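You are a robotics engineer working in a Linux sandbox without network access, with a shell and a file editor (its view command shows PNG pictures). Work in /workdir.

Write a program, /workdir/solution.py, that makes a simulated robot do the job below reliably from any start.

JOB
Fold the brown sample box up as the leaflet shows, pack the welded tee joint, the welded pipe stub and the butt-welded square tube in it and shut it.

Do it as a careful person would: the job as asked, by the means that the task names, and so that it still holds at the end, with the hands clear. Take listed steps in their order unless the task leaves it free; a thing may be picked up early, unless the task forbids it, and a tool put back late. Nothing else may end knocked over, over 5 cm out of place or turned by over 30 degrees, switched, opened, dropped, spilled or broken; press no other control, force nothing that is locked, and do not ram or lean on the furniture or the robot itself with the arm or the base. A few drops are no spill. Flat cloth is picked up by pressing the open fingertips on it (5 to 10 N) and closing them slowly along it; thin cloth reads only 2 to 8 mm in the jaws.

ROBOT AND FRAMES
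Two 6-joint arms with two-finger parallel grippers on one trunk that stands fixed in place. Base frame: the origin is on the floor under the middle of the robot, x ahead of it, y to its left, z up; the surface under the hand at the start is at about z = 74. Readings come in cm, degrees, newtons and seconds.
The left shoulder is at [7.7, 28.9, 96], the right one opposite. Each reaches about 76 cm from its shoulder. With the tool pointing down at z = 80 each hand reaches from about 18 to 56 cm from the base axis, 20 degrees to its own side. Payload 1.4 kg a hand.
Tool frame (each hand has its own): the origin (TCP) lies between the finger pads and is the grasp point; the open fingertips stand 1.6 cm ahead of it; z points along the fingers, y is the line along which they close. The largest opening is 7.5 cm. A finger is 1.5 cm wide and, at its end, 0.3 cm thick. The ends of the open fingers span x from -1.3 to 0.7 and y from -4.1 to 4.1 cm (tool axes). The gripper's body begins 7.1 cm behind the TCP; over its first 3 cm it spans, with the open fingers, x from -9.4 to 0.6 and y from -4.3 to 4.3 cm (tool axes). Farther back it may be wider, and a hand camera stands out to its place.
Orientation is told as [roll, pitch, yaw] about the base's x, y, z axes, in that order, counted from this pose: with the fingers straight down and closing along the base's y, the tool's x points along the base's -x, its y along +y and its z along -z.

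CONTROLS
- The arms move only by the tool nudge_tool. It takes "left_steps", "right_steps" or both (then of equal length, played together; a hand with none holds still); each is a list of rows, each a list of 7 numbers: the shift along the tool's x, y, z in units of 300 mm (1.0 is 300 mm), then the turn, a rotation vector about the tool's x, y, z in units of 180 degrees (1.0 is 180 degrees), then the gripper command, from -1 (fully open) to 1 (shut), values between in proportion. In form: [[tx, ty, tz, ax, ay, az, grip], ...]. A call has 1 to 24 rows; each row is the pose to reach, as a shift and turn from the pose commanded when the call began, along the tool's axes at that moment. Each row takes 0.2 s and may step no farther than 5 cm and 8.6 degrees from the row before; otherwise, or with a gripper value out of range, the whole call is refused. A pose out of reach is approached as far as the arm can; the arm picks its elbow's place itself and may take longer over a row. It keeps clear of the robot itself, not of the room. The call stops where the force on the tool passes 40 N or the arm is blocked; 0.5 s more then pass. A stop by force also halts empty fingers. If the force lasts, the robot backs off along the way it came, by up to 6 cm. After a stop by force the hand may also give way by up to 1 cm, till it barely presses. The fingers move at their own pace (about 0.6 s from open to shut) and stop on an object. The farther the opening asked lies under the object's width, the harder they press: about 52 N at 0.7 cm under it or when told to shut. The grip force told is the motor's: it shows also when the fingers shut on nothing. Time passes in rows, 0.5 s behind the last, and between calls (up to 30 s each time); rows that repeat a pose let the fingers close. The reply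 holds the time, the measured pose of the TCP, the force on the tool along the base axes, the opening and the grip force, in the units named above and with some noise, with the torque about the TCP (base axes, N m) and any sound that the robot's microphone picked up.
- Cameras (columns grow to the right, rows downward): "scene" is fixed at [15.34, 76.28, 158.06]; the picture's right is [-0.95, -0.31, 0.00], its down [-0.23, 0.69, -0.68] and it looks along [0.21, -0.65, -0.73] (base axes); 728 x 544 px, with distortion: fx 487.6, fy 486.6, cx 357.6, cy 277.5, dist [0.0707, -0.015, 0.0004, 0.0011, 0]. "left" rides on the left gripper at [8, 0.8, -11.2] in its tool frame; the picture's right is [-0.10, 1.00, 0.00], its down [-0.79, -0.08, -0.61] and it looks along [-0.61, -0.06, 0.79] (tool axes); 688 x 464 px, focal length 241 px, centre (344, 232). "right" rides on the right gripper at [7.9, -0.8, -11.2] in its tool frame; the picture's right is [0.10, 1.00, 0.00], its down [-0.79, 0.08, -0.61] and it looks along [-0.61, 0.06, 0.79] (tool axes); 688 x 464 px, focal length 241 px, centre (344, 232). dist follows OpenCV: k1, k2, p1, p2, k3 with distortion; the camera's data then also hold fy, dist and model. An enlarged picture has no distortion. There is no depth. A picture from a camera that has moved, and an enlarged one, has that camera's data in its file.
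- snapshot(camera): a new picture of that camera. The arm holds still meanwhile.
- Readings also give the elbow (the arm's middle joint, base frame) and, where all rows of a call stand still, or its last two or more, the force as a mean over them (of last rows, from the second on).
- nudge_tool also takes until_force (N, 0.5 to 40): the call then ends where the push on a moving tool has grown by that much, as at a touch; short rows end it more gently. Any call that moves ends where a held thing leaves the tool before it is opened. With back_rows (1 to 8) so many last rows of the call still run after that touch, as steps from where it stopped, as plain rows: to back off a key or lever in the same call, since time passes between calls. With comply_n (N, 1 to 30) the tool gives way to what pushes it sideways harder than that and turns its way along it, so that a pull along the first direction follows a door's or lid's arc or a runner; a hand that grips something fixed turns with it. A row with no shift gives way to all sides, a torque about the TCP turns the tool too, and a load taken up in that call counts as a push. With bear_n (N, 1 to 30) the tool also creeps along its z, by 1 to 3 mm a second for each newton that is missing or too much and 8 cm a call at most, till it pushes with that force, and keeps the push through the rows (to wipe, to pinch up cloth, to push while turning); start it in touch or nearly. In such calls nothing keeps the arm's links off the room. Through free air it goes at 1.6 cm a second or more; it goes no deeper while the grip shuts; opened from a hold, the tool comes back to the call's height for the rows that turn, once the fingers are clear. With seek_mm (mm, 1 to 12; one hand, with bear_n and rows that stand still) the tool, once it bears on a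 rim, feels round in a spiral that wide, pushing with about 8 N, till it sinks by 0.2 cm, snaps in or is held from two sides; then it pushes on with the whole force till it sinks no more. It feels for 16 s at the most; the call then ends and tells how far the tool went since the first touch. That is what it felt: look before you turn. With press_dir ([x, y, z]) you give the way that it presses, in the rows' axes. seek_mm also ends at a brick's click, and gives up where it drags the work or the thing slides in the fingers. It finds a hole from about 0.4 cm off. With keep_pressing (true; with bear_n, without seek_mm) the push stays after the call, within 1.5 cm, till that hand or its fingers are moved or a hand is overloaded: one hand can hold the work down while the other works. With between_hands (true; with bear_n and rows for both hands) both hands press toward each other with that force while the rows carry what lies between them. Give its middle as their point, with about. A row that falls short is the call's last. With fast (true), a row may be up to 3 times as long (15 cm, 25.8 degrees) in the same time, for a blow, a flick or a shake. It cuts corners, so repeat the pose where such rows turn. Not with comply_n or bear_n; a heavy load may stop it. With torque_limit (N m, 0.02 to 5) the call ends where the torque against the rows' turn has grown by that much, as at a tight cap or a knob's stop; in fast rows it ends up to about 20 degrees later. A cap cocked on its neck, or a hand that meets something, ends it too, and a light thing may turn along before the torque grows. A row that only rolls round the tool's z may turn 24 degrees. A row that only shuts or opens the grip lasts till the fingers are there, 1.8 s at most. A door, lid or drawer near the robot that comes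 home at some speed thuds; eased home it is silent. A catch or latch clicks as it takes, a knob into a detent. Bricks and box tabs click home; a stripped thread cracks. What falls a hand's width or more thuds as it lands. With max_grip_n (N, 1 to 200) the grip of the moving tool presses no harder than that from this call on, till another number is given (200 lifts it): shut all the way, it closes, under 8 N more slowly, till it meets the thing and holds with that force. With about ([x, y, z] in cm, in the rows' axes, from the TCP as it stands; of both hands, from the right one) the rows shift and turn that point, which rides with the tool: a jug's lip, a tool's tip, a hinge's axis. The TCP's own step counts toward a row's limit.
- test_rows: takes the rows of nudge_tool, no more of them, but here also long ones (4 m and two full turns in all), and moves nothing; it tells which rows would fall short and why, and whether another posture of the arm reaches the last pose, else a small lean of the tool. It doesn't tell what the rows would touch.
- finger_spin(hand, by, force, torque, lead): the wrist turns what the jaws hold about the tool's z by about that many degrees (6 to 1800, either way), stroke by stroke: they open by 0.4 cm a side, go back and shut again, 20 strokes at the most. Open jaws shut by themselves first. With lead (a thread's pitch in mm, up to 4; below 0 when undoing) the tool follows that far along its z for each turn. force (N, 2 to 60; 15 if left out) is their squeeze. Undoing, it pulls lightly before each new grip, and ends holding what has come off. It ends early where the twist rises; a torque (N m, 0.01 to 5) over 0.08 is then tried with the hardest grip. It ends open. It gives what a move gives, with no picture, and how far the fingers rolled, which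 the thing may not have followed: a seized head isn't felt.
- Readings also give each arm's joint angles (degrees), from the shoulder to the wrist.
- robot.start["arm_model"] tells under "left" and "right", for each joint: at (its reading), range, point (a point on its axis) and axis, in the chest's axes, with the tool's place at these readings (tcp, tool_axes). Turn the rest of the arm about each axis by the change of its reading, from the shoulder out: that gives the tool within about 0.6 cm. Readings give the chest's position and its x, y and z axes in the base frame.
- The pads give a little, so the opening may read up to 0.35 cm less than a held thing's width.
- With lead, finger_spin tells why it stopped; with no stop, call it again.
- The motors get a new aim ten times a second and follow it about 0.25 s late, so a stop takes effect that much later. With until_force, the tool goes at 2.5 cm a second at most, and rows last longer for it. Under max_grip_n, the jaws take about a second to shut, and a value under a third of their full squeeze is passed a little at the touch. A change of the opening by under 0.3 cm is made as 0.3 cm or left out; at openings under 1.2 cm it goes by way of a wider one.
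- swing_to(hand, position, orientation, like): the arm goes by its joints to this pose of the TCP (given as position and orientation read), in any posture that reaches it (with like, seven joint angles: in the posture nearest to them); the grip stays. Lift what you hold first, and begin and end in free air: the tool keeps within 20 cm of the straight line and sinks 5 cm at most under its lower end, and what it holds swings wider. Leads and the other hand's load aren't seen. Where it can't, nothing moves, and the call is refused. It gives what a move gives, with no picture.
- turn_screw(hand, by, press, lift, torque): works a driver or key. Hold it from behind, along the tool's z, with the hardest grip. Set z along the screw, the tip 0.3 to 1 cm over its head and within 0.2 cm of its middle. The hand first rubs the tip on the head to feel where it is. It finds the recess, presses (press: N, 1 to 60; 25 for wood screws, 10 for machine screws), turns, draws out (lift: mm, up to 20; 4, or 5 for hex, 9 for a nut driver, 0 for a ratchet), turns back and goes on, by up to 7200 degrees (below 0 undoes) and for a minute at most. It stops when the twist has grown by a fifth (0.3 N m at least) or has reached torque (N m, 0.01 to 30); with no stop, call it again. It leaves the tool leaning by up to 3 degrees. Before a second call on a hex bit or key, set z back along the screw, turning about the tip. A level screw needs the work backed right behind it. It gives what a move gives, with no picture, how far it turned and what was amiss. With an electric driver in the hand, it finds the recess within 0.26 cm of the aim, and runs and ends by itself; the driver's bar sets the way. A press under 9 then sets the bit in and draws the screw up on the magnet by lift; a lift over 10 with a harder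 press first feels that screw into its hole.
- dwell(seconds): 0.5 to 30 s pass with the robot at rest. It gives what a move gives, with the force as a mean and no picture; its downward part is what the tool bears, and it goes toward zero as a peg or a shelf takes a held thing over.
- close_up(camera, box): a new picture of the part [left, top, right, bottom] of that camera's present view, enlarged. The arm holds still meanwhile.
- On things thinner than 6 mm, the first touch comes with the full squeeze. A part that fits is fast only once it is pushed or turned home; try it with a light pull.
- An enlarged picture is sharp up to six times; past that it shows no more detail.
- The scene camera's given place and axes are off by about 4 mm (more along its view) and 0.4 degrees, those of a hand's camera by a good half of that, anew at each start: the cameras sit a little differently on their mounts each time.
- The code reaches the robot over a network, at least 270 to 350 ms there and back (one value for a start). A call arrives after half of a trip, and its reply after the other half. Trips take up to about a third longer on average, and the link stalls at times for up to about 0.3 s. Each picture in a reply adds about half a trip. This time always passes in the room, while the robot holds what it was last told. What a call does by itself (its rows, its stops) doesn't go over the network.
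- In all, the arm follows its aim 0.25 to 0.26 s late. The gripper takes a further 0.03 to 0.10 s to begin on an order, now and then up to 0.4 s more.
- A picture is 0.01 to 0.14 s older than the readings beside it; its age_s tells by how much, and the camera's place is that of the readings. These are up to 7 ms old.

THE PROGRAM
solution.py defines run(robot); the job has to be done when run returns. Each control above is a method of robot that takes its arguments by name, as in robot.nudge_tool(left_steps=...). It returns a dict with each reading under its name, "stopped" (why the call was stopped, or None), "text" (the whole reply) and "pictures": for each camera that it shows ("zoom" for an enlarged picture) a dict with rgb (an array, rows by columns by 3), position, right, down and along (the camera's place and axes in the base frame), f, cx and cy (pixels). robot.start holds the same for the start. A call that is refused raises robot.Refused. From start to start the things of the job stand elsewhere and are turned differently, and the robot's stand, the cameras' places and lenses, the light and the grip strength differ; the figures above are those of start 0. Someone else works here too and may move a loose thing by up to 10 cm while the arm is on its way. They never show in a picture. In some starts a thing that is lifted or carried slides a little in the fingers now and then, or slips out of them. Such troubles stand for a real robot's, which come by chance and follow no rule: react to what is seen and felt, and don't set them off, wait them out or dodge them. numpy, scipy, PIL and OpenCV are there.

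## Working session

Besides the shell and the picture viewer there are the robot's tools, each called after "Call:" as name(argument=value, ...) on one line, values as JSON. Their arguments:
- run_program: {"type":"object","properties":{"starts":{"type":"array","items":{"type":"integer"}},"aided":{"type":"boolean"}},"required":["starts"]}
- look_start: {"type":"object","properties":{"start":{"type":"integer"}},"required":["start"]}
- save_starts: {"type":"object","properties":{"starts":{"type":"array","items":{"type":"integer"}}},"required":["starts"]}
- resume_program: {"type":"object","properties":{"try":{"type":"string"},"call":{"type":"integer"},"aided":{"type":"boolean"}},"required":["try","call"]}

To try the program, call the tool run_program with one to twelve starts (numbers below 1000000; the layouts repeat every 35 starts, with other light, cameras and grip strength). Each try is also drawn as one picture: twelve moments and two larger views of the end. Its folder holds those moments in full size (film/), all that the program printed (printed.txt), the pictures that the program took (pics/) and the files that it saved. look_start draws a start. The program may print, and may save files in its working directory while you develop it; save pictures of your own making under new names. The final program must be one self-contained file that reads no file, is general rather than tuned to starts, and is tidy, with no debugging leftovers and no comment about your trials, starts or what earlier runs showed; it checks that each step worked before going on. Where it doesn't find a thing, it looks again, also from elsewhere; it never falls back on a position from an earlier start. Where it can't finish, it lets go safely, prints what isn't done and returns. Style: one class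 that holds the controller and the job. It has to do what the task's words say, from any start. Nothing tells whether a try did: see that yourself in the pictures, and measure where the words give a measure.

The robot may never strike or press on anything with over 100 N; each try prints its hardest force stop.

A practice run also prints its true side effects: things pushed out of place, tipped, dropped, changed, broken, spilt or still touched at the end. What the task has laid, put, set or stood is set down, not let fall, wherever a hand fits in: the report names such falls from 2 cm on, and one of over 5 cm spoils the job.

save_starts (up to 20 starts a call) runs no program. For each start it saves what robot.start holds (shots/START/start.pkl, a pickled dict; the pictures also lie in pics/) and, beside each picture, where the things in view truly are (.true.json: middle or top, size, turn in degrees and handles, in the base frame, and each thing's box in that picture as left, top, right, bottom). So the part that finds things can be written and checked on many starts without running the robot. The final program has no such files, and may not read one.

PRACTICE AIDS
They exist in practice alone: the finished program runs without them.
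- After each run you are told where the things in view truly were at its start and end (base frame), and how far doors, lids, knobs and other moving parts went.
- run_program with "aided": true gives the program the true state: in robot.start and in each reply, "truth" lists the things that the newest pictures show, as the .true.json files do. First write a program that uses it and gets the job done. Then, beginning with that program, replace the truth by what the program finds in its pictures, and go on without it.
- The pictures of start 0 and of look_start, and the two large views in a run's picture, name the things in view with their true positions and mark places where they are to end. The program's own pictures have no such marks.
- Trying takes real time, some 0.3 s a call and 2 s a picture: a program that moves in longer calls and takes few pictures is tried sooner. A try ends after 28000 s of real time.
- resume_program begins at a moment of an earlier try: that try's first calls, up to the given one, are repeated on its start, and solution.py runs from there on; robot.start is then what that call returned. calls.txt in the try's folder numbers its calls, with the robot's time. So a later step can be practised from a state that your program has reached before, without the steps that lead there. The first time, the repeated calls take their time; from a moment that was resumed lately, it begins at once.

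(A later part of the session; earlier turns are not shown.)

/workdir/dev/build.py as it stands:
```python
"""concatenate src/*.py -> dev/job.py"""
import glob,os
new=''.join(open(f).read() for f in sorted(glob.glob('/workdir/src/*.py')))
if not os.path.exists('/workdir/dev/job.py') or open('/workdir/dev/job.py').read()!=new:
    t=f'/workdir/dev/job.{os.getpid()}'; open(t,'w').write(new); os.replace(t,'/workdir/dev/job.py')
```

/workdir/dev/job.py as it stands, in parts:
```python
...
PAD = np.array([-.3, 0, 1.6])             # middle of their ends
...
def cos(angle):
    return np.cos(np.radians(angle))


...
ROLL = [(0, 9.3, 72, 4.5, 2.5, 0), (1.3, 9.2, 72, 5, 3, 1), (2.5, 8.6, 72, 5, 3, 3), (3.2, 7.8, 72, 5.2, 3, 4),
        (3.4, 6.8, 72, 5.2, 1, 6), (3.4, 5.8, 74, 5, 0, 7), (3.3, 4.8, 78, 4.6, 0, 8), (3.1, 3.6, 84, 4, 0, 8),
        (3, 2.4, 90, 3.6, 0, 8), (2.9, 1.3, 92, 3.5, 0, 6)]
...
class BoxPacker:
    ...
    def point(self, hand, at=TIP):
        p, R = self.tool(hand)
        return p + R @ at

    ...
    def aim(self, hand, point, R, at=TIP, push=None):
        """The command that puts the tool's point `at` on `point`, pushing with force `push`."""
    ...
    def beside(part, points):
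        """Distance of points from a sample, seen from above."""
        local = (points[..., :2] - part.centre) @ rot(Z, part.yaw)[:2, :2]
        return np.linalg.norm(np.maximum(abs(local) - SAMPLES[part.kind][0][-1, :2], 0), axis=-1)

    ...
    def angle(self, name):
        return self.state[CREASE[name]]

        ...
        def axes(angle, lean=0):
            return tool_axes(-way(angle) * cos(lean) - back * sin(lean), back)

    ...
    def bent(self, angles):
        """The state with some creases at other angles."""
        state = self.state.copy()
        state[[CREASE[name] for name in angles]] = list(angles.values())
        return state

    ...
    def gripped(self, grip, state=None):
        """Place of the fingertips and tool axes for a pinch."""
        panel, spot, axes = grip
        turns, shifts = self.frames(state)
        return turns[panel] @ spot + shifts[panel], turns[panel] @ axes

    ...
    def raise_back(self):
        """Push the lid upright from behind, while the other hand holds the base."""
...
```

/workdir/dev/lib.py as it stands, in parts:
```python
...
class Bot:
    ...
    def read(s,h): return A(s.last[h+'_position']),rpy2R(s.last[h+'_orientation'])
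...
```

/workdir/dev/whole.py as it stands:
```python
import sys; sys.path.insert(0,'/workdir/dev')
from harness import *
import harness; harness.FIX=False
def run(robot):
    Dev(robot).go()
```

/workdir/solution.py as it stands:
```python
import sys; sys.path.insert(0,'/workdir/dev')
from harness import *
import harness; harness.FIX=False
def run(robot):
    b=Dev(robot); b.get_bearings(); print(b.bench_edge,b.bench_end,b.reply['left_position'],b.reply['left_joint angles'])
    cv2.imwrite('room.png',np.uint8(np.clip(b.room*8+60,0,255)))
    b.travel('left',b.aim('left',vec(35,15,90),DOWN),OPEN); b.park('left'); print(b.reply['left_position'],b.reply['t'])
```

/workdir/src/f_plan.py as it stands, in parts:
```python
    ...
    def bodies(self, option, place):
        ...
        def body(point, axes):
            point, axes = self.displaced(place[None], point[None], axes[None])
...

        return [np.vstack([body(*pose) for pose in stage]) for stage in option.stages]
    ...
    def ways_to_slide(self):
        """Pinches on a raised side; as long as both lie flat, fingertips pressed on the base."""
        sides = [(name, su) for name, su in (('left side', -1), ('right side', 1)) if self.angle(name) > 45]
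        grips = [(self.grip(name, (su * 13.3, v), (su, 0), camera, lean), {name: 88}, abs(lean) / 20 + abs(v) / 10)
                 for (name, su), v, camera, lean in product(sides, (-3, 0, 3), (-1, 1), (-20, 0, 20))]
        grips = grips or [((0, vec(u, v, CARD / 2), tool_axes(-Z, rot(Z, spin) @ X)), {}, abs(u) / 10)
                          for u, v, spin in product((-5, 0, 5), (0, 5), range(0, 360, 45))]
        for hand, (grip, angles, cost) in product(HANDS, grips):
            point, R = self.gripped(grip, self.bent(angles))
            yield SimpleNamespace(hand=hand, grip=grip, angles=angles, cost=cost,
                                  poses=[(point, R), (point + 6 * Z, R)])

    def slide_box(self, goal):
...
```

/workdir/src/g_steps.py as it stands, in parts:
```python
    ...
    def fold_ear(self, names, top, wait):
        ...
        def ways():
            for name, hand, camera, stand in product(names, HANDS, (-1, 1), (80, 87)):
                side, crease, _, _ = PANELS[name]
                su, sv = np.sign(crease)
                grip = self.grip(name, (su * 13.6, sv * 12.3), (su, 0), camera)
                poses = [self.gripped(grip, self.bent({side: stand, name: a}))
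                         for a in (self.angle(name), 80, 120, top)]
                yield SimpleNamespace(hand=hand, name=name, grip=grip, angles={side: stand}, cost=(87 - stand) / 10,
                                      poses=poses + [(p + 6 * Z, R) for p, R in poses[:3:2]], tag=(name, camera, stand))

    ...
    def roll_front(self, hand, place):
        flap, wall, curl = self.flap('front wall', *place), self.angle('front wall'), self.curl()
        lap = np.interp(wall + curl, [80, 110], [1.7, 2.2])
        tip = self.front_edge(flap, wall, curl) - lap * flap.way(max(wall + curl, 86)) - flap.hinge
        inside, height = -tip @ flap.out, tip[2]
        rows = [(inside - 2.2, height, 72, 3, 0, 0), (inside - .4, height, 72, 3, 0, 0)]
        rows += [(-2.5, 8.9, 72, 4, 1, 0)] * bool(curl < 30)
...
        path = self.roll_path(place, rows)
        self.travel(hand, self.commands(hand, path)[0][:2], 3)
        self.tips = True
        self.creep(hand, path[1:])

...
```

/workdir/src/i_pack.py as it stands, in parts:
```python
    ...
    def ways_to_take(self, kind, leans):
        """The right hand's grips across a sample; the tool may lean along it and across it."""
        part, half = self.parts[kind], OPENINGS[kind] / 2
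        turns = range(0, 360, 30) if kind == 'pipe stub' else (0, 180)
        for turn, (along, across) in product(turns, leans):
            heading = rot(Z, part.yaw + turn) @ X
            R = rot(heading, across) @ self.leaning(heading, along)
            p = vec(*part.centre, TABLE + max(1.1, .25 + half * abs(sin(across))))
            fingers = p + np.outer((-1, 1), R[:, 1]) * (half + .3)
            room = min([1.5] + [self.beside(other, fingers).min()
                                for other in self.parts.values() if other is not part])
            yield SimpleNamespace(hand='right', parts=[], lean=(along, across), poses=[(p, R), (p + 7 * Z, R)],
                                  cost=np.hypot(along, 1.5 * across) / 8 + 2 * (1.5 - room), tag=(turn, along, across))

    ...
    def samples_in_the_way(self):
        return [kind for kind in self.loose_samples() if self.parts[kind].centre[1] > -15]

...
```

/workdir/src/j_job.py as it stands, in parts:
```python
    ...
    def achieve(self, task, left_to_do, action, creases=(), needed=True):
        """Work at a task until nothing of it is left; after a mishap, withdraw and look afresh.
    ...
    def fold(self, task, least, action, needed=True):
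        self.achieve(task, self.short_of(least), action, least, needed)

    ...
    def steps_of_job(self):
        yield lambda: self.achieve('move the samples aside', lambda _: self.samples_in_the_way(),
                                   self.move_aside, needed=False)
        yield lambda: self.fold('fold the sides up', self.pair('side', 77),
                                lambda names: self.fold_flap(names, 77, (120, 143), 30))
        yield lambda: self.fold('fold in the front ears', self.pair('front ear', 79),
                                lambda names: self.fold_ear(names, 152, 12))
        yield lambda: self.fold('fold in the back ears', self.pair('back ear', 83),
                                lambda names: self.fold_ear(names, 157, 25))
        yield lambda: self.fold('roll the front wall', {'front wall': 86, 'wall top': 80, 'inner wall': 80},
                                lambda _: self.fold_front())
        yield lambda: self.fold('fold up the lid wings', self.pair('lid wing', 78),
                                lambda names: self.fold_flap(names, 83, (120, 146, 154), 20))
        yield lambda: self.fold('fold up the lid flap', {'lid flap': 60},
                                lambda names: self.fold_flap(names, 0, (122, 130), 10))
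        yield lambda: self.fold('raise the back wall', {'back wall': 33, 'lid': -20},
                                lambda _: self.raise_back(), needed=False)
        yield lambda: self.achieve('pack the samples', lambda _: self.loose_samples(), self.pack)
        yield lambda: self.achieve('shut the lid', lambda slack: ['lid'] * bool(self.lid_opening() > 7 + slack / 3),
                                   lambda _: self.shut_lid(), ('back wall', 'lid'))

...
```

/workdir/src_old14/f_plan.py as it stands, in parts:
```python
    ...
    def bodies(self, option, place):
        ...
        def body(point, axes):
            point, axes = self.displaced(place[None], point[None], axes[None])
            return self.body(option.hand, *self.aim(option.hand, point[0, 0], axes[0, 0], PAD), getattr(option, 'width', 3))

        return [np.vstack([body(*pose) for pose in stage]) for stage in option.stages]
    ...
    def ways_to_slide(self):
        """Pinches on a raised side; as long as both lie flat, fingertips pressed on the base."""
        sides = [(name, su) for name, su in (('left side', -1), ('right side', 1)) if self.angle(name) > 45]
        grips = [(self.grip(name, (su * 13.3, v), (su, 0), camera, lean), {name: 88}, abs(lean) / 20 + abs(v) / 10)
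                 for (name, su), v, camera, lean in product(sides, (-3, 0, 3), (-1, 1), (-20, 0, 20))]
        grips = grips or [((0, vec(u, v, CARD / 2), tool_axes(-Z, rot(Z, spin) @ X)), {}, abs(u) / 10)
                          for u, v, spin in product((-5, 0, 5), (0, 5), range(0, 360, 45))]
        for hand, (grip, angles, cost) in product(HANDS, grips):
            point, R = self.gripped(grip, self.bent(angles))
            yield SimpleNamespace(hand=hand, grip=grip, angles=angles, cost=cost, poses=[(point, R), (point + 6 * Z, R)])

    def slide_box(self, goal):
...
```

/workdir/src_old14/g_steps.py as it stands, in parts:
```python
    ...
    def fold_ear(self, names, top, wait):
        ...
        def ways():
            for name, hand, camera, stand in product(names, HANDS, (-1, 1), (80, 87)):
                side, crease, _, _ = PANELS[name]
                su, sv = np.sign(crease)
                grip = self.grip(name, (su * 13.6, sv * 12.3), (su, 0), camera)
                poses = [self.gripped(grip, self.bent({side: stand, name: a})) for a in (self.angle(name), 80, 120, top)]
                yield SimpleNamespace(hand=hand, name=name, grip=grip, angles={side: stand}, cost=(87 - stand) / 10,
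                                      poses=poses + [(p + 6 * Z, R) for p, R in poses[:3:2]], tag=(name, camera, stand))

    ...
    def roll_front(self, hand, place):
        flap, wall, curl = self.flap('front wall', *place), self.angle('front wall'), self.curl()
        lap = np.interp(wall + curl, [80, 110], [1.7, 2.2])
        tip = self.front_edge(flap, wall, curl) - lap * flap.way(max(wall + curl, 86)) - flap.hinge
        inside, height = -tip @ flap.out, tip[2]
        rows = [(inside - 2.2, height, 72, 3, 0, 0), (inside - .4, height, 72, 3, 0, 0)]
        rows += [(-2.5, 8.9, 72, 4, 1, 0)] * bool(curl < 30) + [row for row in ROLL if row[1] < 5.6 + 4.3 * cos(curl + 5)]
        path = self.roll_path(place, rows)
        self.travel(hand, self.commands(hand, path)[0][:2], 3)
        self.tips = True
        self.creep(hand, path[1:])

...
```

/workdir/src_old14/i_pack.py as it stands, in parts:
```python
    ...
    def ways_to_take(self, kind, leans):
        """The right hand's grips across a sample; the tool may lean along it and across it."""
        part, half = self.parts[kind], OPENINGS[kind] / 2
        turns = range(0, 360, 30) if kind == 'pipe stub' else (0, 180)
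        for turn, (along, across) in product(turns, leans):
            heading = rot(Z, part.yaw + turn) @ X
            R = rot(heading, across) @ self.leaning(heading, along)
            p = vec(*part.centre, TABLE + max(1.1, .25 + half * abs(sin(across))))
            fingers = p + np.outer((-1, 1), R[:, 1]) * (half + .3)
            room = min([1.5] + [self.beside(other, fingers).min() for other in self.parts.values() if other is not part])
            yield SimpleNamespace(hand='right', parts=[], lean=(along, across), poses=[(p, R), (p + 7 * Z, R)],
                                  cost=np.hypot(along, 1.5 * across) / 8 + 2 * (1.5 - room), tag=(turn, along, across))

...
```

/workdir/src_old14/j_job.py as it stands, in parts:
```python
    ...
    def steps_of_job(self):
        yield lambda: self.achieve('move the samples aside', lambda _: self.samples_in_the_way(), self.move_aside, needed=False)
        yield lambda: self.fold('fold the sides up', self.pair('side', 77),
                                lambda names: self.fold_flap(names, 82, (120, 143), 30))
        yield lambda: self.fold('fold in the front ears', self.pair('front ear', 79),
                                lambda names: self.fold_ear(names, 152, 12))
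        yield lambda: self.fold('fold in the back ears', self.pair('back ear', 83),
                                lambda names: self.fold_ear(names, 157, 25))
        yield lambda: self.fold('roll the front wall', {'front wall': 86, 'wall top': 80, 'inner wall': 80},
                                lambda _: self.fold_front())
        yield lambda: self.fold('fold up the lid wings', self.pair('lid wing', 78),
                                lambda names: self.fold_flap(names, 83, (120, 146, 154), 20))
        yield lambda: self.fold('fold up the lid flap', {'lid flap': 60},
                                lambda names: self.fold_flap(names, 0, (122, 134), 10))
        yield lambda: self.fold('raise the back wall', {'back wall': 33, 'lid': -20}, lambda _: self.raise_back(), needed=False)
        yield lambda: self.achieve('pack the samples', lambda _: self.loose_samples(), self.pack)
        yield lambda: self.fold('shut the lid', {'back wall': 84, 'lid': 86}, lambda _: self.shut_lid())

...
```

```bash
cd /workdir; python3 - <<'E'
import re
def sub(f,a,b):
    s=open(f).read(); assert s.count(a)==1,(f,a,s.count(a)); open(f,'w').write(s.replace(a,b))
sub('src/f_plan.py',"""            return self.body(option.hand, *self.aim(option.hand, point[0, 0], axes[0, 0], PAD), getattr(option, 'width', 3))
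""","""            command = self.aim(option.hand, point[0, 0], axes[0, 0], PAD)
            return self.body(option.hand, *command, getattr(option, 'width', 3))
""")
sub('src/f_plan.py',"""            yield SimpleNamespace(hand=hand, grip=grip, angles=angles, cost=cost, poses=[(point, R), (point + 6 * Z, R)])
""","""            yield SimpleNamespace(hand=hand, grip=grip, angles=angles, cost=cost,
                                  poses=[(point, R), (point + 6 * Z, R)])
""")
sub('src/g_steps.py',"""                poses = [self.gripped(grip, self.bent({side: stand, name: a})) for a in (self.angle(name), 80, 120, top)]
""","""                poses = [self.gripped(grip, self.bent({side: stand, name: a}))
                         for a in (self.angle(name), 80, 120, top)]
""")
sub('src/g_steps.py',"""        rows += [(-2.5, 8.9, 72, 4, 1, 0)] * bool(curl < 30) + [row for row in ROLL if row[1] < 5.6 + 4.3 * cos(curl + 5)]
""","""        rows += [(-2.5, 8.9, 72, 4, 1, 0)] * bool(curl < 30)
        rows += [row for row in ROLL if row[1] < 5.6 + 4.3 * cos(curl + 5)]
""")
sub('src/i_pack.py',"""            room = min([1.5] + [self.beside(other, fingers).min() for other in self.parts.values() if other is not part])
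""","""            room = min([1.5] + [self.beside(other, fingers).min()
                                for other in self.parts.values() if other is not part])
""")
sub('src/j_job.py',"""        yield lambda: self.achieve('move the samples aside', lambda _: self.samples_in_the_way(), self.move_aside, needed=False)
""","""        yield lambda: self.achieve('move the samples aside', lambda _: self.samples_in_the_way(),
                                   self.move_aside, needed=False)
""")
sub('src/j_job.py',"""        yield lambda: self.fold('raise the back wall', {'back wall': 33, 'lid': -20}, lambda _: self.raise_back(), needed=False)
""","""        yield lambda: self.fold('raise the back wall', {'back wall': 33, 'lid': -20},
                                lambda _: self.raise_back(), needed=False)
""")
E
python3 dev/build.py; python3 dev/strip.py; ls runs | tail -12
```

```text
lines 1967 over 120: []
093_start39
094_start62
095_start39
096_start39
097_start39
098_start39
099_start102
099_start70
099_start75
099_start88
100_start17
100_start32
```

```bash
cd /workdir; cp dev/whole.py solution.py
```

```text
(no output)
```

Call:
run_program(starts=[36,41,47,63], aided=true)

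```text
start 36: the program ran to its end; ended at 1717 s after 701 calls; force stops 0; side effects: none; picture: runs/101_start36/film.png
truly, at the start (base frame, cm): brown sample box middle [34.3, -0.2, 74.1], turned 8.0 degrees; welded tee joint middle [49.1, -22.4, 75.3], turned 132.0 degrees; brown sample box inside top [34.2, 0.0, 74.3], turned 8.0 degrees; welded pipe stub middle [28.5, -28.1, 75.3], turned -40.0 degrees; butt-welded square tube middle [53.1, -33.5, 75.2], turned 65.0 degrees; brown sample box left side middle [21.6, -1.9, 74.1], turned to 0.0 degrees (shut 90.0, open 0.0); brown sample box left back ear middle [20.1, 9.3, 74.1], turned to 0.0 degrees (shut 90.0, open 0.0); brown sample box back wall middle [32.8, 11.1, 74.1], turned to -0.0 degrees (shut 90.0, open 0.0); brown sample box left front ear middle [23.1, -13.0, 74.1], turned to -0.0 degrees (shut 90.0, open 0.0); brown sample box front wall middle [35.8, -11.4, 74.1], turned to -0.0 degrees (shut 90.0, open 0.0); brown sample box inner wall middle [36.6, -17.3, 74.1], turned to -0.0 degrees (shut 90.0, open 0.0); brown sample box lid middle [31.3, 21.8, 74.1], turned to 0.0 degrees (shut 90.0, open 0.0); brown sample box left lid wing middle [19.6, 20.5, 74.1], turned to 0.0 degrees (shut 90.0, open 0.0); brown sample box wall top middle [36.2, -14.4, 74.1], turned to -0.0 degrees (shut 90.0, open 0.0); brown sample box right side middle [47.0, 1.5, 74.1], turned to 0.0 degrees (shut 90.0, open 0.0); brown sample box right back ear middle [45.5, 12.7, 74.1], turned to 0.0 degrees (shut 90.0, open 0.0)
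truly, at the end (base frame, cm): brown sample box middle [31.3, 12.1, 74.1], turned -8.0 degrees; welded tee joint middle [25.9, 13.0, 75.6], turned -97.0 degrees; brown sample box inside top [31.3, 12.2, 74.3], turned -8.0 degrees; welded pipe stub middle [28.5, -28.1, 75.3], turned -40.0 degrees; butt-welded square tube middle [53.1, -33.5, 75.2], turned 65.0 degrees; brown sample box lid middle [31.7, 14.9, 84.4], turned to 59.8 degrees (shut 90.0, open 0.0); brown sample box lid flap middle [30.6, 6.8, 87.9], turned to 77.7 degrees (shut 90.0, open 0.0); brown sample box left lid wing middle [22.2, 14.6, 83.0], turned to 99.6 degrees (shut 90.0, open 0.0); brown sample box right lid wing middle [41.2, 12.0, 82.9], turned to 87.1 degrees (shut 90.0, open 0.0); brown sample box back wall middle [32.5, 21.0, 76.8], turned to 82.8 degrees (shut 90.0, open 0.0); brown sample box left back ear middle [25.1, 21.4, 77.0], turned to 88.7 degrees (shut 90.0, open 0.0); brown sample box right back ear middle [39.8, 19.4, 77.0], turned to 88.7 degrees (shut 90.0, open 0.0); brown sample box left side middle [21.1, 13.5, 76.8], turned to 85.8 degrees (shut 90.0, open 0.0); brown sample box right side middle [41.6, 10.7, 76.8], turned to 86.0 degrees (shut 90.0, open 0.0); brown sample box left front ear middle [22.6, 4.0, 77.0], turned to 73.1 degrees (shut 90.0, open 0.0); brown sample box right front ear middle [37.5, 1.9, 77.0], turned to 73.2 degrees (shut 90.0, open 0.0)
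truly, parts that move: brown sample box left side turns from 90 (shut) to 0 (open) degrees: 0 at the start, 0 to 139.8 on the way, 85.8 at the end; brown sample box left back ear turns from 90 (shut) to 0 (open) degrees: 0 at the start, -7.9 to 154.9 on the way, 88.7 at the end; brown sample box back wall turns from 90 (shut) to 0 (open) degrees: -0 at the start, -0.4 to 91.1 on the way, 82.8 at the end; brown sample box left front ear turns from 90 (shut) to 0 (open) degrees: -0 at the start, -7.7 to 151.4 on the way, 73.1 at the end; brown sample box front wall turns from 90 (shut) to 0 (open) degrees: -0 at the start, -0.1 to 91.3 on the way, 12.7 at the end; brown sample box inner wall turns from 90 (shut) to 0 (open) degrees: -0 at the start, -0.9 to 111.8 on the way, 65.5 at the end; brown sample box lid turns from 90 (shut) to 0 (open) degrees: 0 at the start, -1.3 to 92.3 on the way, 59.8 at the end; brown sample box left lid wing turns from 90 (shut) to 0 (open) degrees: 0 at the start, 0 to 167 on the way, 99.6 at the end
, 0] [ 0.7 -0.2  0.2] FW+21 WT+6 IW-4 BW+4 L-4 LF+10 LFE+17 LBE-4 LLW-12 RFE+17 RBE-5 BAD
[686] end  T: FW=13 WT=54 IW=66 BW=91 L=64 LF=78 LS=86 LFE=73 LBE=95 LLW=100 RS=87 RFE=73 RBE=96 RLW=87 |31.3,12.1,-8
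[686] choose  8.48 [31.37 12.14 -7.8 ]
[686] chose  left (0, -1, 0) None 8.48
[689] look [0, 0] [ 0.7 -0.2  0.2] FW+21 WT+6 IW-4 BW+4 LF+10 LFE+17 LBE-4 LLW-12 RFE+17 RBE-5 BAD
[690] look [137, 48] [ 0.6 -0.3 -0.3] WT+6 IW-4 BW+3 LF+10 LFE+17 LBE-4 LLW-12 RFE+17 RBE-5 BAD
[691] lid w7.49 g0 F[1 0 1] tips [  0.1 -10.8  13.3] [ 0.  -3.3 13.3] z[ 0.  0. -1.] T: FW=13 WT=54 IW=66 BW=91 L=65 LF=78 LS=86 LFE=73 LBE=95 LLW=100 RS=86 RFE=73 RBE=96 RLW=87 |31.3,12.1,-8
[692] lid w7.49 g0 F[-1  2  1] tips [  0.1 -11.5  11.9] [ 0.1 -4.  11.9] z[ 0.  0. -1.] T: FW=13 WT=54 IW=66 BW=91 L=70 LF=78 LS=86 LFE=73 LBE=95 LLW=100 RS=86 RFE=73 RBE=96 RLW=87 |31.3,12.1,-8
[693] lid w7.49 g0 F[ 4 -4  0] tips [  0.2 -10.8  12.3] [ 0.2 -3.3 12.2] z[ 0.   -0.02 -1.  ] T: FW=13 WT=53 IW=66 BW=91 L=68 LF=78 LS=86 LFE=73 LBE=95 LLW=100 RS=86 RFE=73 RBE=96 RLW=87 |31.3,12.1,-8
[694] lid w7.49 g0 F[ 4 -2  0] tips [ 0.1 -1.9 19.5] [ 0.1  5.2 17.3] z[-0.01 -0.29 -0.96] T: FW=13 WT=53 IW=66 BW=83 L=60 LF=78 LS=86 LFE=73 LBE=89 LLW=100 RS=86 RFE=73 RBE=89 RLW=87 |31.3,12.1,-8
[696] look [69, 48] [ 0.4 -0.6 -0. ] WT+6 IW-4 BW-7 L+6 LF+10 LFE+17 LLW-12 RFE+17 BAD
[696] looked  T: FW=13 WT=53 IW=66 BW=83 L=60 LF=78 LS=86 LFE=73 LBE=89 LLW=100 RS=86 RFE=73 RBE=89 RLW=87 |31.3,12.1,-8
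MARK over call 696 t 1707.0
[697] lid w7.49 g0 F[ 5 -1  2] tips [-0.   0.1 22.5] [-0.   5.7 17.6] z[-0.   -0.66 -0.75] T: FW=13 WT=53 IW=66 BW=83 L=60 LF=78 LS=86 LFE=73 LBE=89 LLW=100 RS=86 RFE=73 RBE=89 RLW=87 |31.3,12.1,-8
[698] lid w7.20 g0 F[3 1 2] tips [-0.2  1.3 20.3] [-0.1  6.8 15.5] z[-0.01 -0.66 -0.75] T: FW=13 WT=53 IW=66 BW=83 L=60 LF=78 LS=86 LFE=73 LBE=89 LLW=100 RS=86 RFE=73 RBE=89 RLW=87 |31.3,12.1,-8
[699] lid w6.60 g0 F[ 1  2 -2] tips [-0.1  1.7 19.1] [-0.   7.  15.1] z[-0.01 -0.6  -0.8 ] T: FW=13 WT=53 IW=66 BW=83 L=60 LF=78 LS=86 LFE=73 LBE=89 LLW=100 RS=86 RFE=73 RBE=89 RLW=87 |31.3,12.1,-8
[700] lid w6.00 g0 F[ 6  0 -1] tips [-0.   2.2 18. ] [-0.   7.3 14.9] z[-0.01 -0.52 -0.85] T: FW=13 WT=53 IW=66 BW=83 L=60 LF=78 LS=86 LFE=73 LBE=89 LLW=100 RS=86 RFE=73 RBE=89 RLW=87 |31.3,12.1,-8
[701] lid w5.09 g0 F[0 0 0] tips [-0.2  2.8 16.9] [-0.2  7.4 14.7] z[-0.02 -0.44 -0.9 ] T: FW=13 WT=53 IW=66 BW=83 L=60 LF=78 LS=86 LFE=73 LBE=89 LLW=100 RS=86 RFE=73 RBE=89 RLW=87 |31.3,12.1,-8
OUT OF CALLS

start 41: the program ran to its end; ended at 1399 s after 559 calls; force stops 0; side effects: none; picture: runs/101_start41/film.png
truly, at the start (base frame, cm): brown sample box middle [48.2, 16.5, 74.1], turned -1.0 degrees; welded tee joint middle [50.6, -26.8, 75.3], turned 55.0 degrees; brown sample box inside top [48.2, 16.7, 74.3], turned -1.0 degrees; welded pipe stub middle [53.2, -17.4, 75.3], turned 161.0 degrees; butt-welded square tube middle [59.9, -14.4, 75.2], turned -98.0 degrees; brown sample box left front ear middle [35.1, 5.6, 74.1], turned to -0.0 degrees (shut 90.0, open 0.0); brown sample box left side middle [35.4, 16.8, 74.1], turned to 0.0 degrees (shut 90.0, open 0.0); brown sample box front wall middle [47.9, 5.2, 74.1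], turned to -0.0 degrees (shut 90.0, open 0.0); brown sample box wall top middle [47.9, 2.2, 74.1], turned to -0.0 degrees (shut 90.0, open 0.0); brown sample box inner wall middle [47.8, -0.7, 74.1], turned to -0.0 degrees (shut 90.0, open 0.0); brown sample box left back ear middle [35.7, 28.1, 74.1], turned to 0.0 degrees (shut 90.0, open 0.0); brown sample box back wall middle [48.5, 27.9, 74.1], turned to -0.0 degrees (shut 90.0, open 0.0); brown sample box right front ear middle [60.7, 5.0, 74.1], turned to -0.0 degrees (shut 90.0, open 0.0); brown sample box right side middle [61.0, 16.2, 74.1], turned to 0.0 degrees (shut 90.0, open 0.0); brown sample box left lid wing middle [37.0, 39.3, 74.1], turned to 0.0 degrees (shut 90.0, open 0.0); brown sample box lid middle [48.7, 38.7, 74.1], turned to 0.0 degrees (shut 90.0, open 0.0)
truly, at the end (base frame, cm): brown sample box middle [42.0, 3.8, 74.1], turned -21.0 degrees; brown sample box wall top middle [38.9, -4.0, 79.5], turned to 88.7 degrees (shut 90.0, open 0.0); brown sample box front wall middle [38.8, -4.3, 76.8], turned to 89.5 degrees (shut 90.0, open 0.0); brown sample box lid flap middle [39.2, -3.2, 77.5], turned to 88.0 degrees (shut 90.0, open 0.0); brown sample box left front ear middle [32.2, -1.3, 76.8], turned to 89.6 degrees (shut 90.0, open 0.0); brown sample box inner wall middle [39.1, -3.6, 76.9], turned to 90.5 degrees (shut 90.0, open 0.0)
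truly, parts that move: brown sample box left front ear turns from 90 (shut) to 0 (open) degrees: -0 at the start, -20.2 to 151.9 on the way, 89.6 at the end; brown sample box left side turns from 90 (shut) to 0 (open) degrees: 0 at the start, 0 to 145 on the way, 89.5 at the end; brown sample box front wall turns from 90 (shut) to 0 (open) degrees: -0 at the start, -0.1 to 90.6 on the way, 89.5 at the end; brown sample box wall top turns from 90 (shut) to 0 (open) degrees: -0 at the start, -0.1 to 97.4 on the way, 88.7 at the end; brown sample box inner wall turns from 90 (shut) to 0 (open) degrees: -0 at the start, -1.1 to 109.8 on the way, 90.5 at the end; brown sample box left back ear turns from 90 (shut) to 0 (open) degrees: 0 at the start, -20.5 to 144.3 on the way, 90 at the end; brown sample box back wall turns from 90 (shut) to 0 (open) degrees: -0 at the start, -0.5 to 90.5 on the way, 87.5 at the end; brown sample box right front ear turns from 90 (shut) to 0 (open) degrees: -0 at the start, -13.6 to 151.6 on the way, 89.6 at the end
=86 LLW=88 RS=89 RFE=90 RBE=90 RLW=86 |41.9,3.7,-21
[537] lid w7.20 g0 F[ 1 -1  3] tips [-0.5 -1.5 20.9] [-0.6  3.9 16.1] z[ 0.35 -0.62 -0.7 ] T: FW=90 WT=89 IW=90 BW=90 L=24 LF=74 LS=89 LFE=90 LBE=86 LLW=88 RS=89 RFE=90 RBE=90 RLW=86 |41.9,3.7,-21
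[538] lid w6.59 g0 F[1 2 2] tips [-0.6 -1.2 19.7] [-0.8  4.  15.7] z[ 0.35 -0.57 -0.74] T: FW=90 WT=89 IW=90 BW=90 L=25 LF=85 LS=89 LFE=90 LBE=86 LLW=88 RS=89 RFE=90 RBE=90 RLW=86 |41.9,3.7,-21
[539] lid w6.02 g0 F[-2  2  0] tips [-0.7 -1.2 18.8] [-0.8  3.9 15.5] z[ 0.34 -0.51 -0.79] T: FW=90 WT=89 IW=90 BW=90 L=26 LF=101 LS=89 LFE=90 LBE=86 LLW=88 RS=89 RFE=90 RBE=90 RLW=86 |41.9,3.7,-21
[540] lid w5.17 g2 F[-2  2  1] tips [-0.8 -0.7 17.9] [-0.8  3.8 15.5] z[ 0.34 -0.44 -0.83] T: FW=90 WT=89 IW=90 BW=90 L=26 LF=118 LS=89 LFE=90 LBE=86 LLW=88 RS=89 RFE=90 RBE=90 RLW=86 |41.9,3.7,-21
[541] lid w3.98 g7 F[-3  1  3] tips [-0.7  0.3 17.5] [-0.7  4.  15.9] z[ 0.34 -0.37 -0.86] T: FW=90 WT=89 IW=90 BW=90 L=25 LF=135 LS=89 LFE=90 LBE=86 LLW=88 RS=89 RFE=90 RBE=90 RLW=86 |41.9,3.7,-21
[544] lid w3.94 g4 F[-3  4  2] tips [-0.7 -3.6 13.6] [-0.7  0.3 13.6] z[ 0.35 -0.01 -0.94] T: FW=90 WT=89 IW=90 BW=90 L=47 LF=134 LS=89 LFE=90 LBE=90 LLW=88 RS=89 RFE=90 RBE=90 RLW=86 |41.9,3.7,-21
[545] lid w3.94 g4 F[-4  3  4] tips [-0.7 -5.4 10. ] [-0.7 -1.6 11.1] z[ 0.36  0.25 -0.9 ] T: FW=90 WT=89 IW=90 BW=90 L=64 LF=133 LS=89 LFE=90 LBE=90 LLW=88 RS=89 RFE=90 RBE=90 RLW=87 |41.9,3.8,-21
[546] lid w3.95 g5 F[-5  5  2] tips [-0.8 -6.   5.7] [-0.7 -2.7  7.8] z[ 0.36  0.49 -0.79] T: FW=90 WT=89 IW=90 BW=87 L=84 LF=133 LS=89 LFE=90 LBE=90 LLW=88 RS=89 RFE=90 RBE=90 RLW=88 |41.9,3.8,-21
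[547] lid w4.98 g13 F[ 2 -5  6] tips [-0.7 -7.4  7.4] [-0.7 -2.5  8.1] z[ 0.37  0.14 -0.92] T: FW=90 WT=89 IW=90 BW=87 L=83 LF=111 LS=89 LFE=90 LBE=90 LLW=88 RS=89 RFE=90 RBE=90 RLW=88 |42.0,3.8,-21
[548] lid w7.49 g0 F[-2  3  1] tips [ -0.7 -10.5   6.5] [-0.7 -3.   6. ] z[ 0.35 -0.06 -0.94] T: FW=90 WT=89 IW=90 BW=90 L=91 LF=90 LS=89 LFE=90 LBE=90 LLW=88 RS=89 RFE=90 RBE=90 RLW=88 |42.0,3.8,-21
[549] lid w7.47 g0 F[ 2 -2 13] tips [ -0.8 -10.3   6.7] [-0.8 -2.9  5.7] z[ 0.35 -0.13 -0.93] T: FW=90 WT=89 IW=90 BW=90 L=92 LF=88 LS=90 LFE=90 LBE=90 LLW=88 RS=90 RFE=90 RBE=90 RLW=88 |42.0,3.8,-21
[554] end  T: FW=90 WT=89 IW=90 BW=88 L=92 LF=88 LS=90 LFE=90 LBE=90 LLW=88 RS=90 RFE=90 RBE=90 RLW=88 |42.0,3.8,-21
MARK shut the lid call 554 t 1379.8
[559] END  T: FW=90 WT=89 IW=90 BW=88 L=92 LF=88 LS=90 LFE=90 LBE=90 LLW=88 RS=90 RFE=90 RBE=90 RLW=88 |42.0,3.8,-21

start 47: the program ran to its end; ended at 1586 s after 701 calls; force stops 1, the hardest at 40 N; side effects: sample box lid is still touched; sample box flap is still touched; picture: runs/101_start47/film.png
truly, at the start (base frame, cm): brown sample box middle [40.8, 12.8, 74.1], turned -10.0 degrees; welded tee joint middle [42.1, -14.3, 75.3], turned 132.0 degrees; brown sample box inside top [40.8, 12.9, 74.3], turned -10.0 degrees; welded pipe stub middle [45.4, -24.5, 75.3], turned -77.0 degrees; butt-welded square tube middle [60.8, -10.2, 75.2], turned 28.0 degrees; brown sample box left front ear middle [26.2, 4.0, 74.1], turned to -0.0 degrees (shut 90.0, open 0.0); brown sample box left side middle [28.2, 15.1, 74.1], turned to 0.0 degrees (shut 90.0, open 0.0); brown sample box front wall middle [38.7, 1.6, 74.1], turned to -0.0 degrees (shut 90.0, open 0.0); brown sample box wall top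 middle [38.2, -1.3, 74.1], turned to -0.0 degrees (shut 90.0, open 0.0); brown sample box inner wall middle [37.7, -4.2, 74.1], turned to -0.0 degrees (shut 90.0, open 0.0); brown sample box left back ear middle [30.2, 26.1, 74.1], turned to 0.0 degrees (shut 90.0, open 0.0); brown sample box back wall middle [42.8, 23.9, 74.1], turned to -0.0 degrees (shut 90.0, open 0.0); brown sample box right front ear middle [51.4, -0.6, 74.1], turned to -0.0 degrees (shut 90.0, open 0.0); brown sample box right side middle [53.4, 10.5, 74.1], turned to 0.0 degrees (shut 90.0, open 0.0); brown sample box right back ear middle [55.4, 21.6, 74.1], turned to 0.0 degrees (shut 90.0, open 0.0); brown sample box left lid wing middle [33.2, 37.0, 74.1], turned to 0.0 degrees (shut 90.0, open 0.0)
truly, at the end (base frame, cm): brown sample box middle [38.7, -0.6, 74.1], turned -30.0 degrees; welded tee joint middle [36.3, -30.5, 75.3], turned 180.0 degrees; brown sample box inside top [38.8, -0.5, 74.3], turned -30.0 degrees; welded pipe stub middle [45.4, -24.5, 75.3], turned -77.0 degrees; butt-welded square tube middle [43.4, -3.8, 75.5], turned 61.0 degrees; brown sample box lid flap middle [36.0, -5.4, 83.8], turned to 129.1 degrees (shut 90.0, open 0.0); brown sample box lid middle [39.4, 0.6, 82.7], turned to 68.7 degrees (shut 90.0, open 0.0); brown sample box left lid wing middle [30.3, 4.4, 81.0], turned to 87.5 degrees (shut 90.0, open 0.0); brown sample box left front ear middle [28.0, -4.1, 77.1], turned to 90.5 degrees (shut 90.0, open 0.0); brown sample box inner wall middle [31.7, -12.8, 78.5], turned to 56.7 degrees (shut 90.0, open 0.0); brown sample box front wall middle [33.1, -10.4, 74.8], turned to 14.5 degrees (shut 90.0, open 0.0); brown sample box left side middle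 [29.6, 4.6, 76.8], turned to 83.1 degrees (shut 90.0, open 0.0); brown sample box right front ear middle [41.2, -11.6, 77.1], turned to 90.6 degrees (shut 90.0, open 0.0); brown sample box right lid wing middle [47.4, -5.3, 81.0], turned to 85.9 degrees (shut 90.0, open 0.0); brown sample box wall top middle [31.7, -12.8, 75.7], turned to 24.7 degrees (shut 90.0, open 0.0); brown sample box right side middle [47.8, -5.8, 76.8], turned to 83.0 degrees (shut 90.0, open 0.0)
truly, parts that move: brown sample box left front ear turns from 90 (shut) to 0 (open) degrees: -0 at the start, -7.5 to 151.5 on the way, 90.5 at the end; brown sample box left side turns from 90 (shut) to 0 (open) degrees: 0 at the start, 0 to 139.3 on the way, 83.1 at the end; brown sample box front wall turns from 90 (shut) to 0 (open) degrees: -0 at the start, -0.1 to 92 on the way, 14.5 at the end; brown sample box wall top turns from 90 (shut) to 0 (open) degrees: -0 at the start, -0.1 to 67.8 on the way, 24.7 at the end; brown sample box inner wall turns from 90 (shut) to 0 (open) degrees: -0 at the start, -0.7 to 127 on the way, 56.7 at the end; brown sample box left back ear turns from 90 (shut) to 0 (open) degrees: 0 at the start, -7.5 to 155.7 on the way, 95.9 at the end; brown sample box back wall turns from 90 (shut) to 0 (open) degrees: -0 at the start, -0.4 to 91.8 on the way, 90 at the end; brown sample box right front ear turns from 90 (shut) to 0 (open) degrees: -0 at the start, -8.9 to 151.7 on the way, 90.6 at the end
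.37 -0.06 -0.93] T: FW=12 WT=54 IW=127 BW=35 LF=72 LS=83 LFE=93 LBE=92 LLW=88 RS=83 RFE=104 RBE=88 RLW=86 |38.7,-0.3,-30
[687] lid w7.50 g0 F[-3  3  0] tips [-0.4  0.4 19.1] [-0.2  7.9 19.1] z[ 0.38 -0.01 -0.92] T: FW=13 WT=54 IW=127 BW=35 L=6 LF=72 LS=82 LFE=94 LBE=92 LLW=88 RS=83 RFE=105 RBE=88 RLW=86 |38.7,-0.3,-30 tilt 1 z74.3
[688] lid w7.50 g0 F[-2  3  2] tips [-0.5 -4.3 20.1] [-0.4  2.9 18.1] z[ 0.37 -0.25 -0.9 ] T: FW=13 WT=54 IW=127 BW=35 L=19 LF=72 LS=82 LFE=94 LBE=92 LLW=88 RS=83 RFE=105 RBE=88 RLW=86 |38.7,-0.3,-30 tilt 2 z74.4
[690] look [110, 0] [ 0.2 -0.5  0.3] FW+11 WT-39 IW-35 BW+57 LFE-5 LLW+4 RFE-17 RBE+3 BAD
[690] looked  T: FW=13 WT=54 IW=127 BW=35 L=19 LF=72 LS=82 LFE=94 LBE=92 LLW=88 RS=83 RFE=105 RBE=88 RLW=86 |38.6,-0.4,-30 tilt 2 z74.4
MARK over call 690 t 1563.8
[691] lid w7.50 g0 F[0 0 2] tips [-0.8 -2.9 22.8] [-0.7  2.9 18.1] z[ 0.35 -0.6  -0.72] T: FW=13 WT=54 IW=127 BW=35 L=21 LF=72 LS=82 LFE=94 LBE=92 LLW=88 RS=83 RFE=106 RBE=88 RLW=86 |38.6,-0.4,-30 tilt 3 z74.6
[692] lid w7.19 g0 F[0 1 2] tips [-0.8 -1.7 20.7] [-0.8  3.7 16.1] z[ 0.35 -0.61 -0.71] T: FW=12 WT=54 IW=127 BW=35 L=24 LF=72 LS=82 LFE=92 LBE=92 LLW=88 RS=82 RFE=103 RBE=88 RLW=86 |38.6,-0.4,-30
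[693] lid w6.60 g0 F[0 1 1] tips [-0.9 -1.5 19.6] [-0.9  3.8 15.6] z[ 0.34 -0.56 -0.75] T: FW=12 WT=54 IW=127 BW=35 L=25 LF=80 LS=82 LFE=92 LBE=92 LLW=88 RS=82 RFE=103 RBE=88 RLW=86 |38.6,-0.4,-30
[694] lid w5.92 g0 F[-1  0  2] tips [-1.  -1.3 18.5] [-1.   3.7 15.4] z[ 0.34 -0.5  -0.8 ] T: FW=12 WT=54 IW=127 BW=35 L=26 LF=98 LS=82 LFE=92 LBE=92 LLW=88 RS=82 RFE=103 RBE=88 RLW=86 |38.6,-0.4,-30
[695] lid w5.13 g2 F[-4  2  2] tips [-1.  -0.8 17.7] [-1.1  3.7 15.3] z[ 0.33 -0.43 -0.84] T: FW=12 WT=54 IW=127 BW=35 L=27 LF=116 LS=82 LFE=92 LBE=92 LLW=88 RS=82 RFE=103 RBE=88 RLW=86 |38.6,-0.4,-30
[696] lid w4.22 g8 F[ 0 -1  7] tips [-1.  -0.2 17.2] [-1.   3.7 15.6] z[ 0.34 -0.37 -0.86] T: FW=12 WT=54 IW=127 BW=35 L=28 LF=130 LS=82 LFE=92 LBE=92 LLW=88 RS=82 RFE=103 RBE=88 RLW=86 |38.6,-0.4,-30
STOPPED 699 stopped in row 4 (left hand): the held thing left the tool; the comman
[700] lid w3.85 g3 F[-3  1  2] tips [-0.7 -3.7 13.6] [-0.7  0.2 13.6] z[ 0.35 -0.01 -0.94] T: FW=14 WT=25 IW=57 BW=90 L=49 LF=130 LS=82 LFE=90 LBE=96 LLW=88 RS=81 RFE=91 RBE=99 RLW=86 |38.7,-0.7,-30
[701] lid w3.87 g3 F[-2  2  2] tips [-0.7 -5.4  9.6] [-0.7 -1.7 10.7] z[ 0.36  0.25 -0.9 ] T: FW=14 WT=25 IW=57 BW=90 L=69 LF=129 LS=83 LFE=90 LBE=96 LLW=88 RS=83 RFE=91 RBE=99 RLW=86 |38.7,-0.6,-30
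OUT OF CALLS

start 63: the program ran to its end; ended at 1377 s after 547 calls; force stops 1, the hardest at 40 N; side effects: none; picture: runs/101_start63/film.png
truly, at the start (base frame, cm): brown sample box middle [46.1, 21.1, 74.1], turned -14.0 degrees; welded tee joint middle [41.4, -16.7, 75.3], turned 133.0 degrees; brown sample box inside top [46.2, 21.3, 74.3], turned -14.0 degrees; welded pipe stub middle [54.7, -4.0, 75.3], turned -143.0 degrees; butt-welded square tube middle [65.3, -7.9, 75.2], turned -168.0 degrees; brown sample box left front ear middle [31.0, 13.2, 74.1], turned to -0.0 degrees (shut 90.0, open 0.0); brown sample box left side middle [33.7, 24.2, 74.1], turned to 0.0 degrees (shut 90.0, open 0.0); brown sample box front wall middle [43.4, 10.1, 74.1], turned to -0.0 degrees (shut 90.0, open 0.0); brown sample box wall top middle [42.7, 7.2, 74.1], turned to -0.0 degrees (shut 90.0, open 0.0); brown sample box inner wall middle [42.0, 4.3, 74.1], turned to -0.0 degrees (shut 90.0, open 0.0); brown sample box left back ear middle [36.4, 35.1, 74.1], turned to 0.0 degrees (shut 90.0, open 0.0); brown sample box back wall middle [48.8, 32.1, 74.1], turned to -0.0 degrees (shut 90.0, open 0.0); brown sample box right front ear middle [55.8, 7.1, 74.1], turned to -0.0 degrees (shut 90.0, open 0.0); brown sample box right side middle [58.6, 18.0, 74.1], turned to 0.0 degrees (shut 90.0, open 0.0); brown sample box right back ear middle [61.2, 28.9, 74.1], turned to 0.0 degrees (shut 90.0, open 0.0); brown sample box left lid wing middle [40.1, 45.7, 74.1], turned to 0.0 degrees (shut 90.0, open 0.0)
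truly, at the end (base frame, cm): brown sample box middle [39.6, 11.7, 74.1], turned -20.0 degrees; brown sample box inside top [39.7, 11.8, 74.3], turned -20.0 degrees; brown sample box wall top middle [36.7, 3.8, 79.5], turned to 89.7 degrees (shut 90.0, open 0.0)
truly, parts that move: brown sample box left front ear turns from 90 (shut) to 0 (open) degrees: -0 at the start, -4.8 to 151.4 on the way, 89.6 at the end; brown sample box left side turns from 90 (shut) to 0 (open) degrees: 0 at the start, 0 to 136.6 on the way, 89.6 at the end; brown sample box front wall turns from 90 (shut) to 0 (open) degrees: -0 at the start, -0.1 to 91.3 on the way, 89.5 at the end; brown sample box wall top turns from 90 (shut) to 0 (open) degrees: -0 at the start, -0 to 97.3 on the way, 89.7 at the end; brown sample box inner wall turns from 90 (shut) to 0 (open) degrees: -0 at the start, -0.4 to 111.1 on the way, 89.6 at the end; brown sample box left back ear turns from 90 (shut) to 0 (open) degrees: 0 at the start, -4.8 to 156.1 on the way, 92.4 at the end; brown sample box back wall turns from 90 (shut) to 0 (open) degrees: -0 at the start, -1 to 90.5 on the way, 90.5 at the end; brown sample box right front ear turns from 90 (shut) to 0 (open) degrees: -0 at the start, -6 to 151.1 on the way, 89.6 at the end
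LFE=90 LBE=92 LLW=87 RS=89 RFE=90 RBE=92 RLW=86 |39.6,11.7,-20
[525] lid w7.20 g0 F[-2  0  1] tips [-0.2 -1.2 20.7] [-0.2  4.3 16. ] z[-0.   -0.65 -0.76] T: FW=90 WT=90 IW=90 BW=37 L=22 LF=69 LS=89 LFE=90 LBE=92 LLW=87 RS=89 RFE=90 RBE=92 RLW=86 |39.6,11.7,-20
[526] lid w6.63 g0 F[3 0 1] tips [-0.2 -1.2 19.7] [-0.1  4.1 15.7] z[-0.01 -0.61 -0.79] T: FW=90 WT=90 IW=90 BW=37 L=23 LF=83 LS=89 LFE=90 LBE=92 LLW=87 RS=89 RFE=90 RBE=92 RLW=86 |39.6,11.7,-20
[527] lid w6.06 g0 F[4 0 2] tips [-0.1 -1.1 19. ] [-0.1  4.  15.7] z[-0.01 -0.54 -0.84] T: FW=90 WT=90 IW=90 BW=37 L=24 LF=94 LS=89 LFE=90 LBE=92 LLW=87 RS=89 RFE=90 RBE=92 RLW=86 |39.6,11.7,-20
[528] lid w5.19 g1 F[0 1 1] tips [-0.1 -0.6 18.2] [-0.1  4.  15.7] z[-0.01 -0.47 -0.88] T: FW=90 WT=90 IW=90 BW=37 L=25 LF=108 LS=89 LFE=90 LBE=92 LLW=87 RS=89 RFE=90 RBE=92 RLW=86 |39.6,11.7,-20
[529] lid w3.81 g5 F[1 0 2] tips [-0.2  0.3 17.2] [-0.2  3.8 15.7] z[-0.01 -0.39 -0.92] T: FW=90 WT=90 IW=90 BW=37 L=24 LF=135 LS=89 LFE=90 LBE=92 LLW=87 RS=89 RFE=90 RBE=92 RLW=86 |39.6,11.7,-20
[532] lid w3.78 g2 F[-3  1  2] tips [-0.2 -3.3 13.5] [-0.2  0.5 13.5] z[ 0.  0. -1.] T: FW=90 WT=90 IW=90 BW=90 L=45 LF=133 LS=89 LFE=90 LBE=92 LLW=87 RS=89 RFE=90 RBE=92 RLW=86 |39.6,11.7,-20
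[533] lid w3.78 g3 F[ 2 -1  2] tips [-0.2 -5.3  9.8] [-0.2 -1.7 10.8] z[ 0.01  0.28 -0.96] T: FW=90 WT=90 IW=90 BW=90 L=62 LF=133 LS=89 LFE=90 LBE=92 LLW=87 RS=89 RFE=90 RBE=92 RLW=87 |39.6,11.7,-20
[534] lid w3.81 g4 F[-3  3  1] tips [-0.3 -6.1  5.7] [-0.3 -2.8  7.7] z[ 0.    0.53 -0.85] T: FW=90 WT=90 IW=90 BW=90 L=79 LF=133 LS=89 LFE=90 LBE=92 LLW=88 RS=89 RFE=90 RBE=92 RLW=88 |39.6,11.7,-20
[535] lid w4.89 g0 F[2 0 1] tips [-0.3 -8.4  6.2] [-0.3 -3.5  6.7] z[-0.   0.1 -1. ] T: FW=90 WT=90 IW=90 BW=90 L=84 LF=95 LS=89 LFE=90 LBE=92 LLW=88 RS=89 RFE=90 RBE=92 RLW=88 |39.6,11.7,-20
[536] lid w7.50 g0 F[ 6 -4  0] tips [ -0.3 -10.8   6.8] [-0.3 -3.3  6.2] z[-0.01 -0.07 -1.  ] T: FW=90 WT=90 IW=90 BW=90 L=87 LF=92 LS=89 LFE=90 LBE=92 LLW=88 RS=89 RFE=90 RBE=92 RLW=88 |39.6,11.7,-20
[537] lid w7.47 g0 F[ 4 -3  6] tips [ -0.3 -10.8   6.2] [-0.3 -3.4  5. ] z[-0.01 -0.15 -0.99] T: FW=90 WT=90 IW=90 BW=90 L=92 LF=88 LS=90 LFE=90 LBE=92 LLW=88 RS=90 RFE=90 RBE=92 RLW=88 |39.6,11.7,-20
[542] end  T: FW=90 WT=90 IW=90 BW=90 L=92 LF=88 LS=90 LFE=90 LBE=92 LLW=88 RS=90 RFE=90 RBE=92 RLW=88 |39.6,11.7,-20
MARK shut the lid call 542 t 1357.6
[547] END  T: FW=90 WT=90 IW=90 BW=90 L=92 LF=88 LS=90 LFE=90 LBE=92 LLW=88 RS=90 RFE=90 RBE=92 RLW=88 |39.6,11.7,-20
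```

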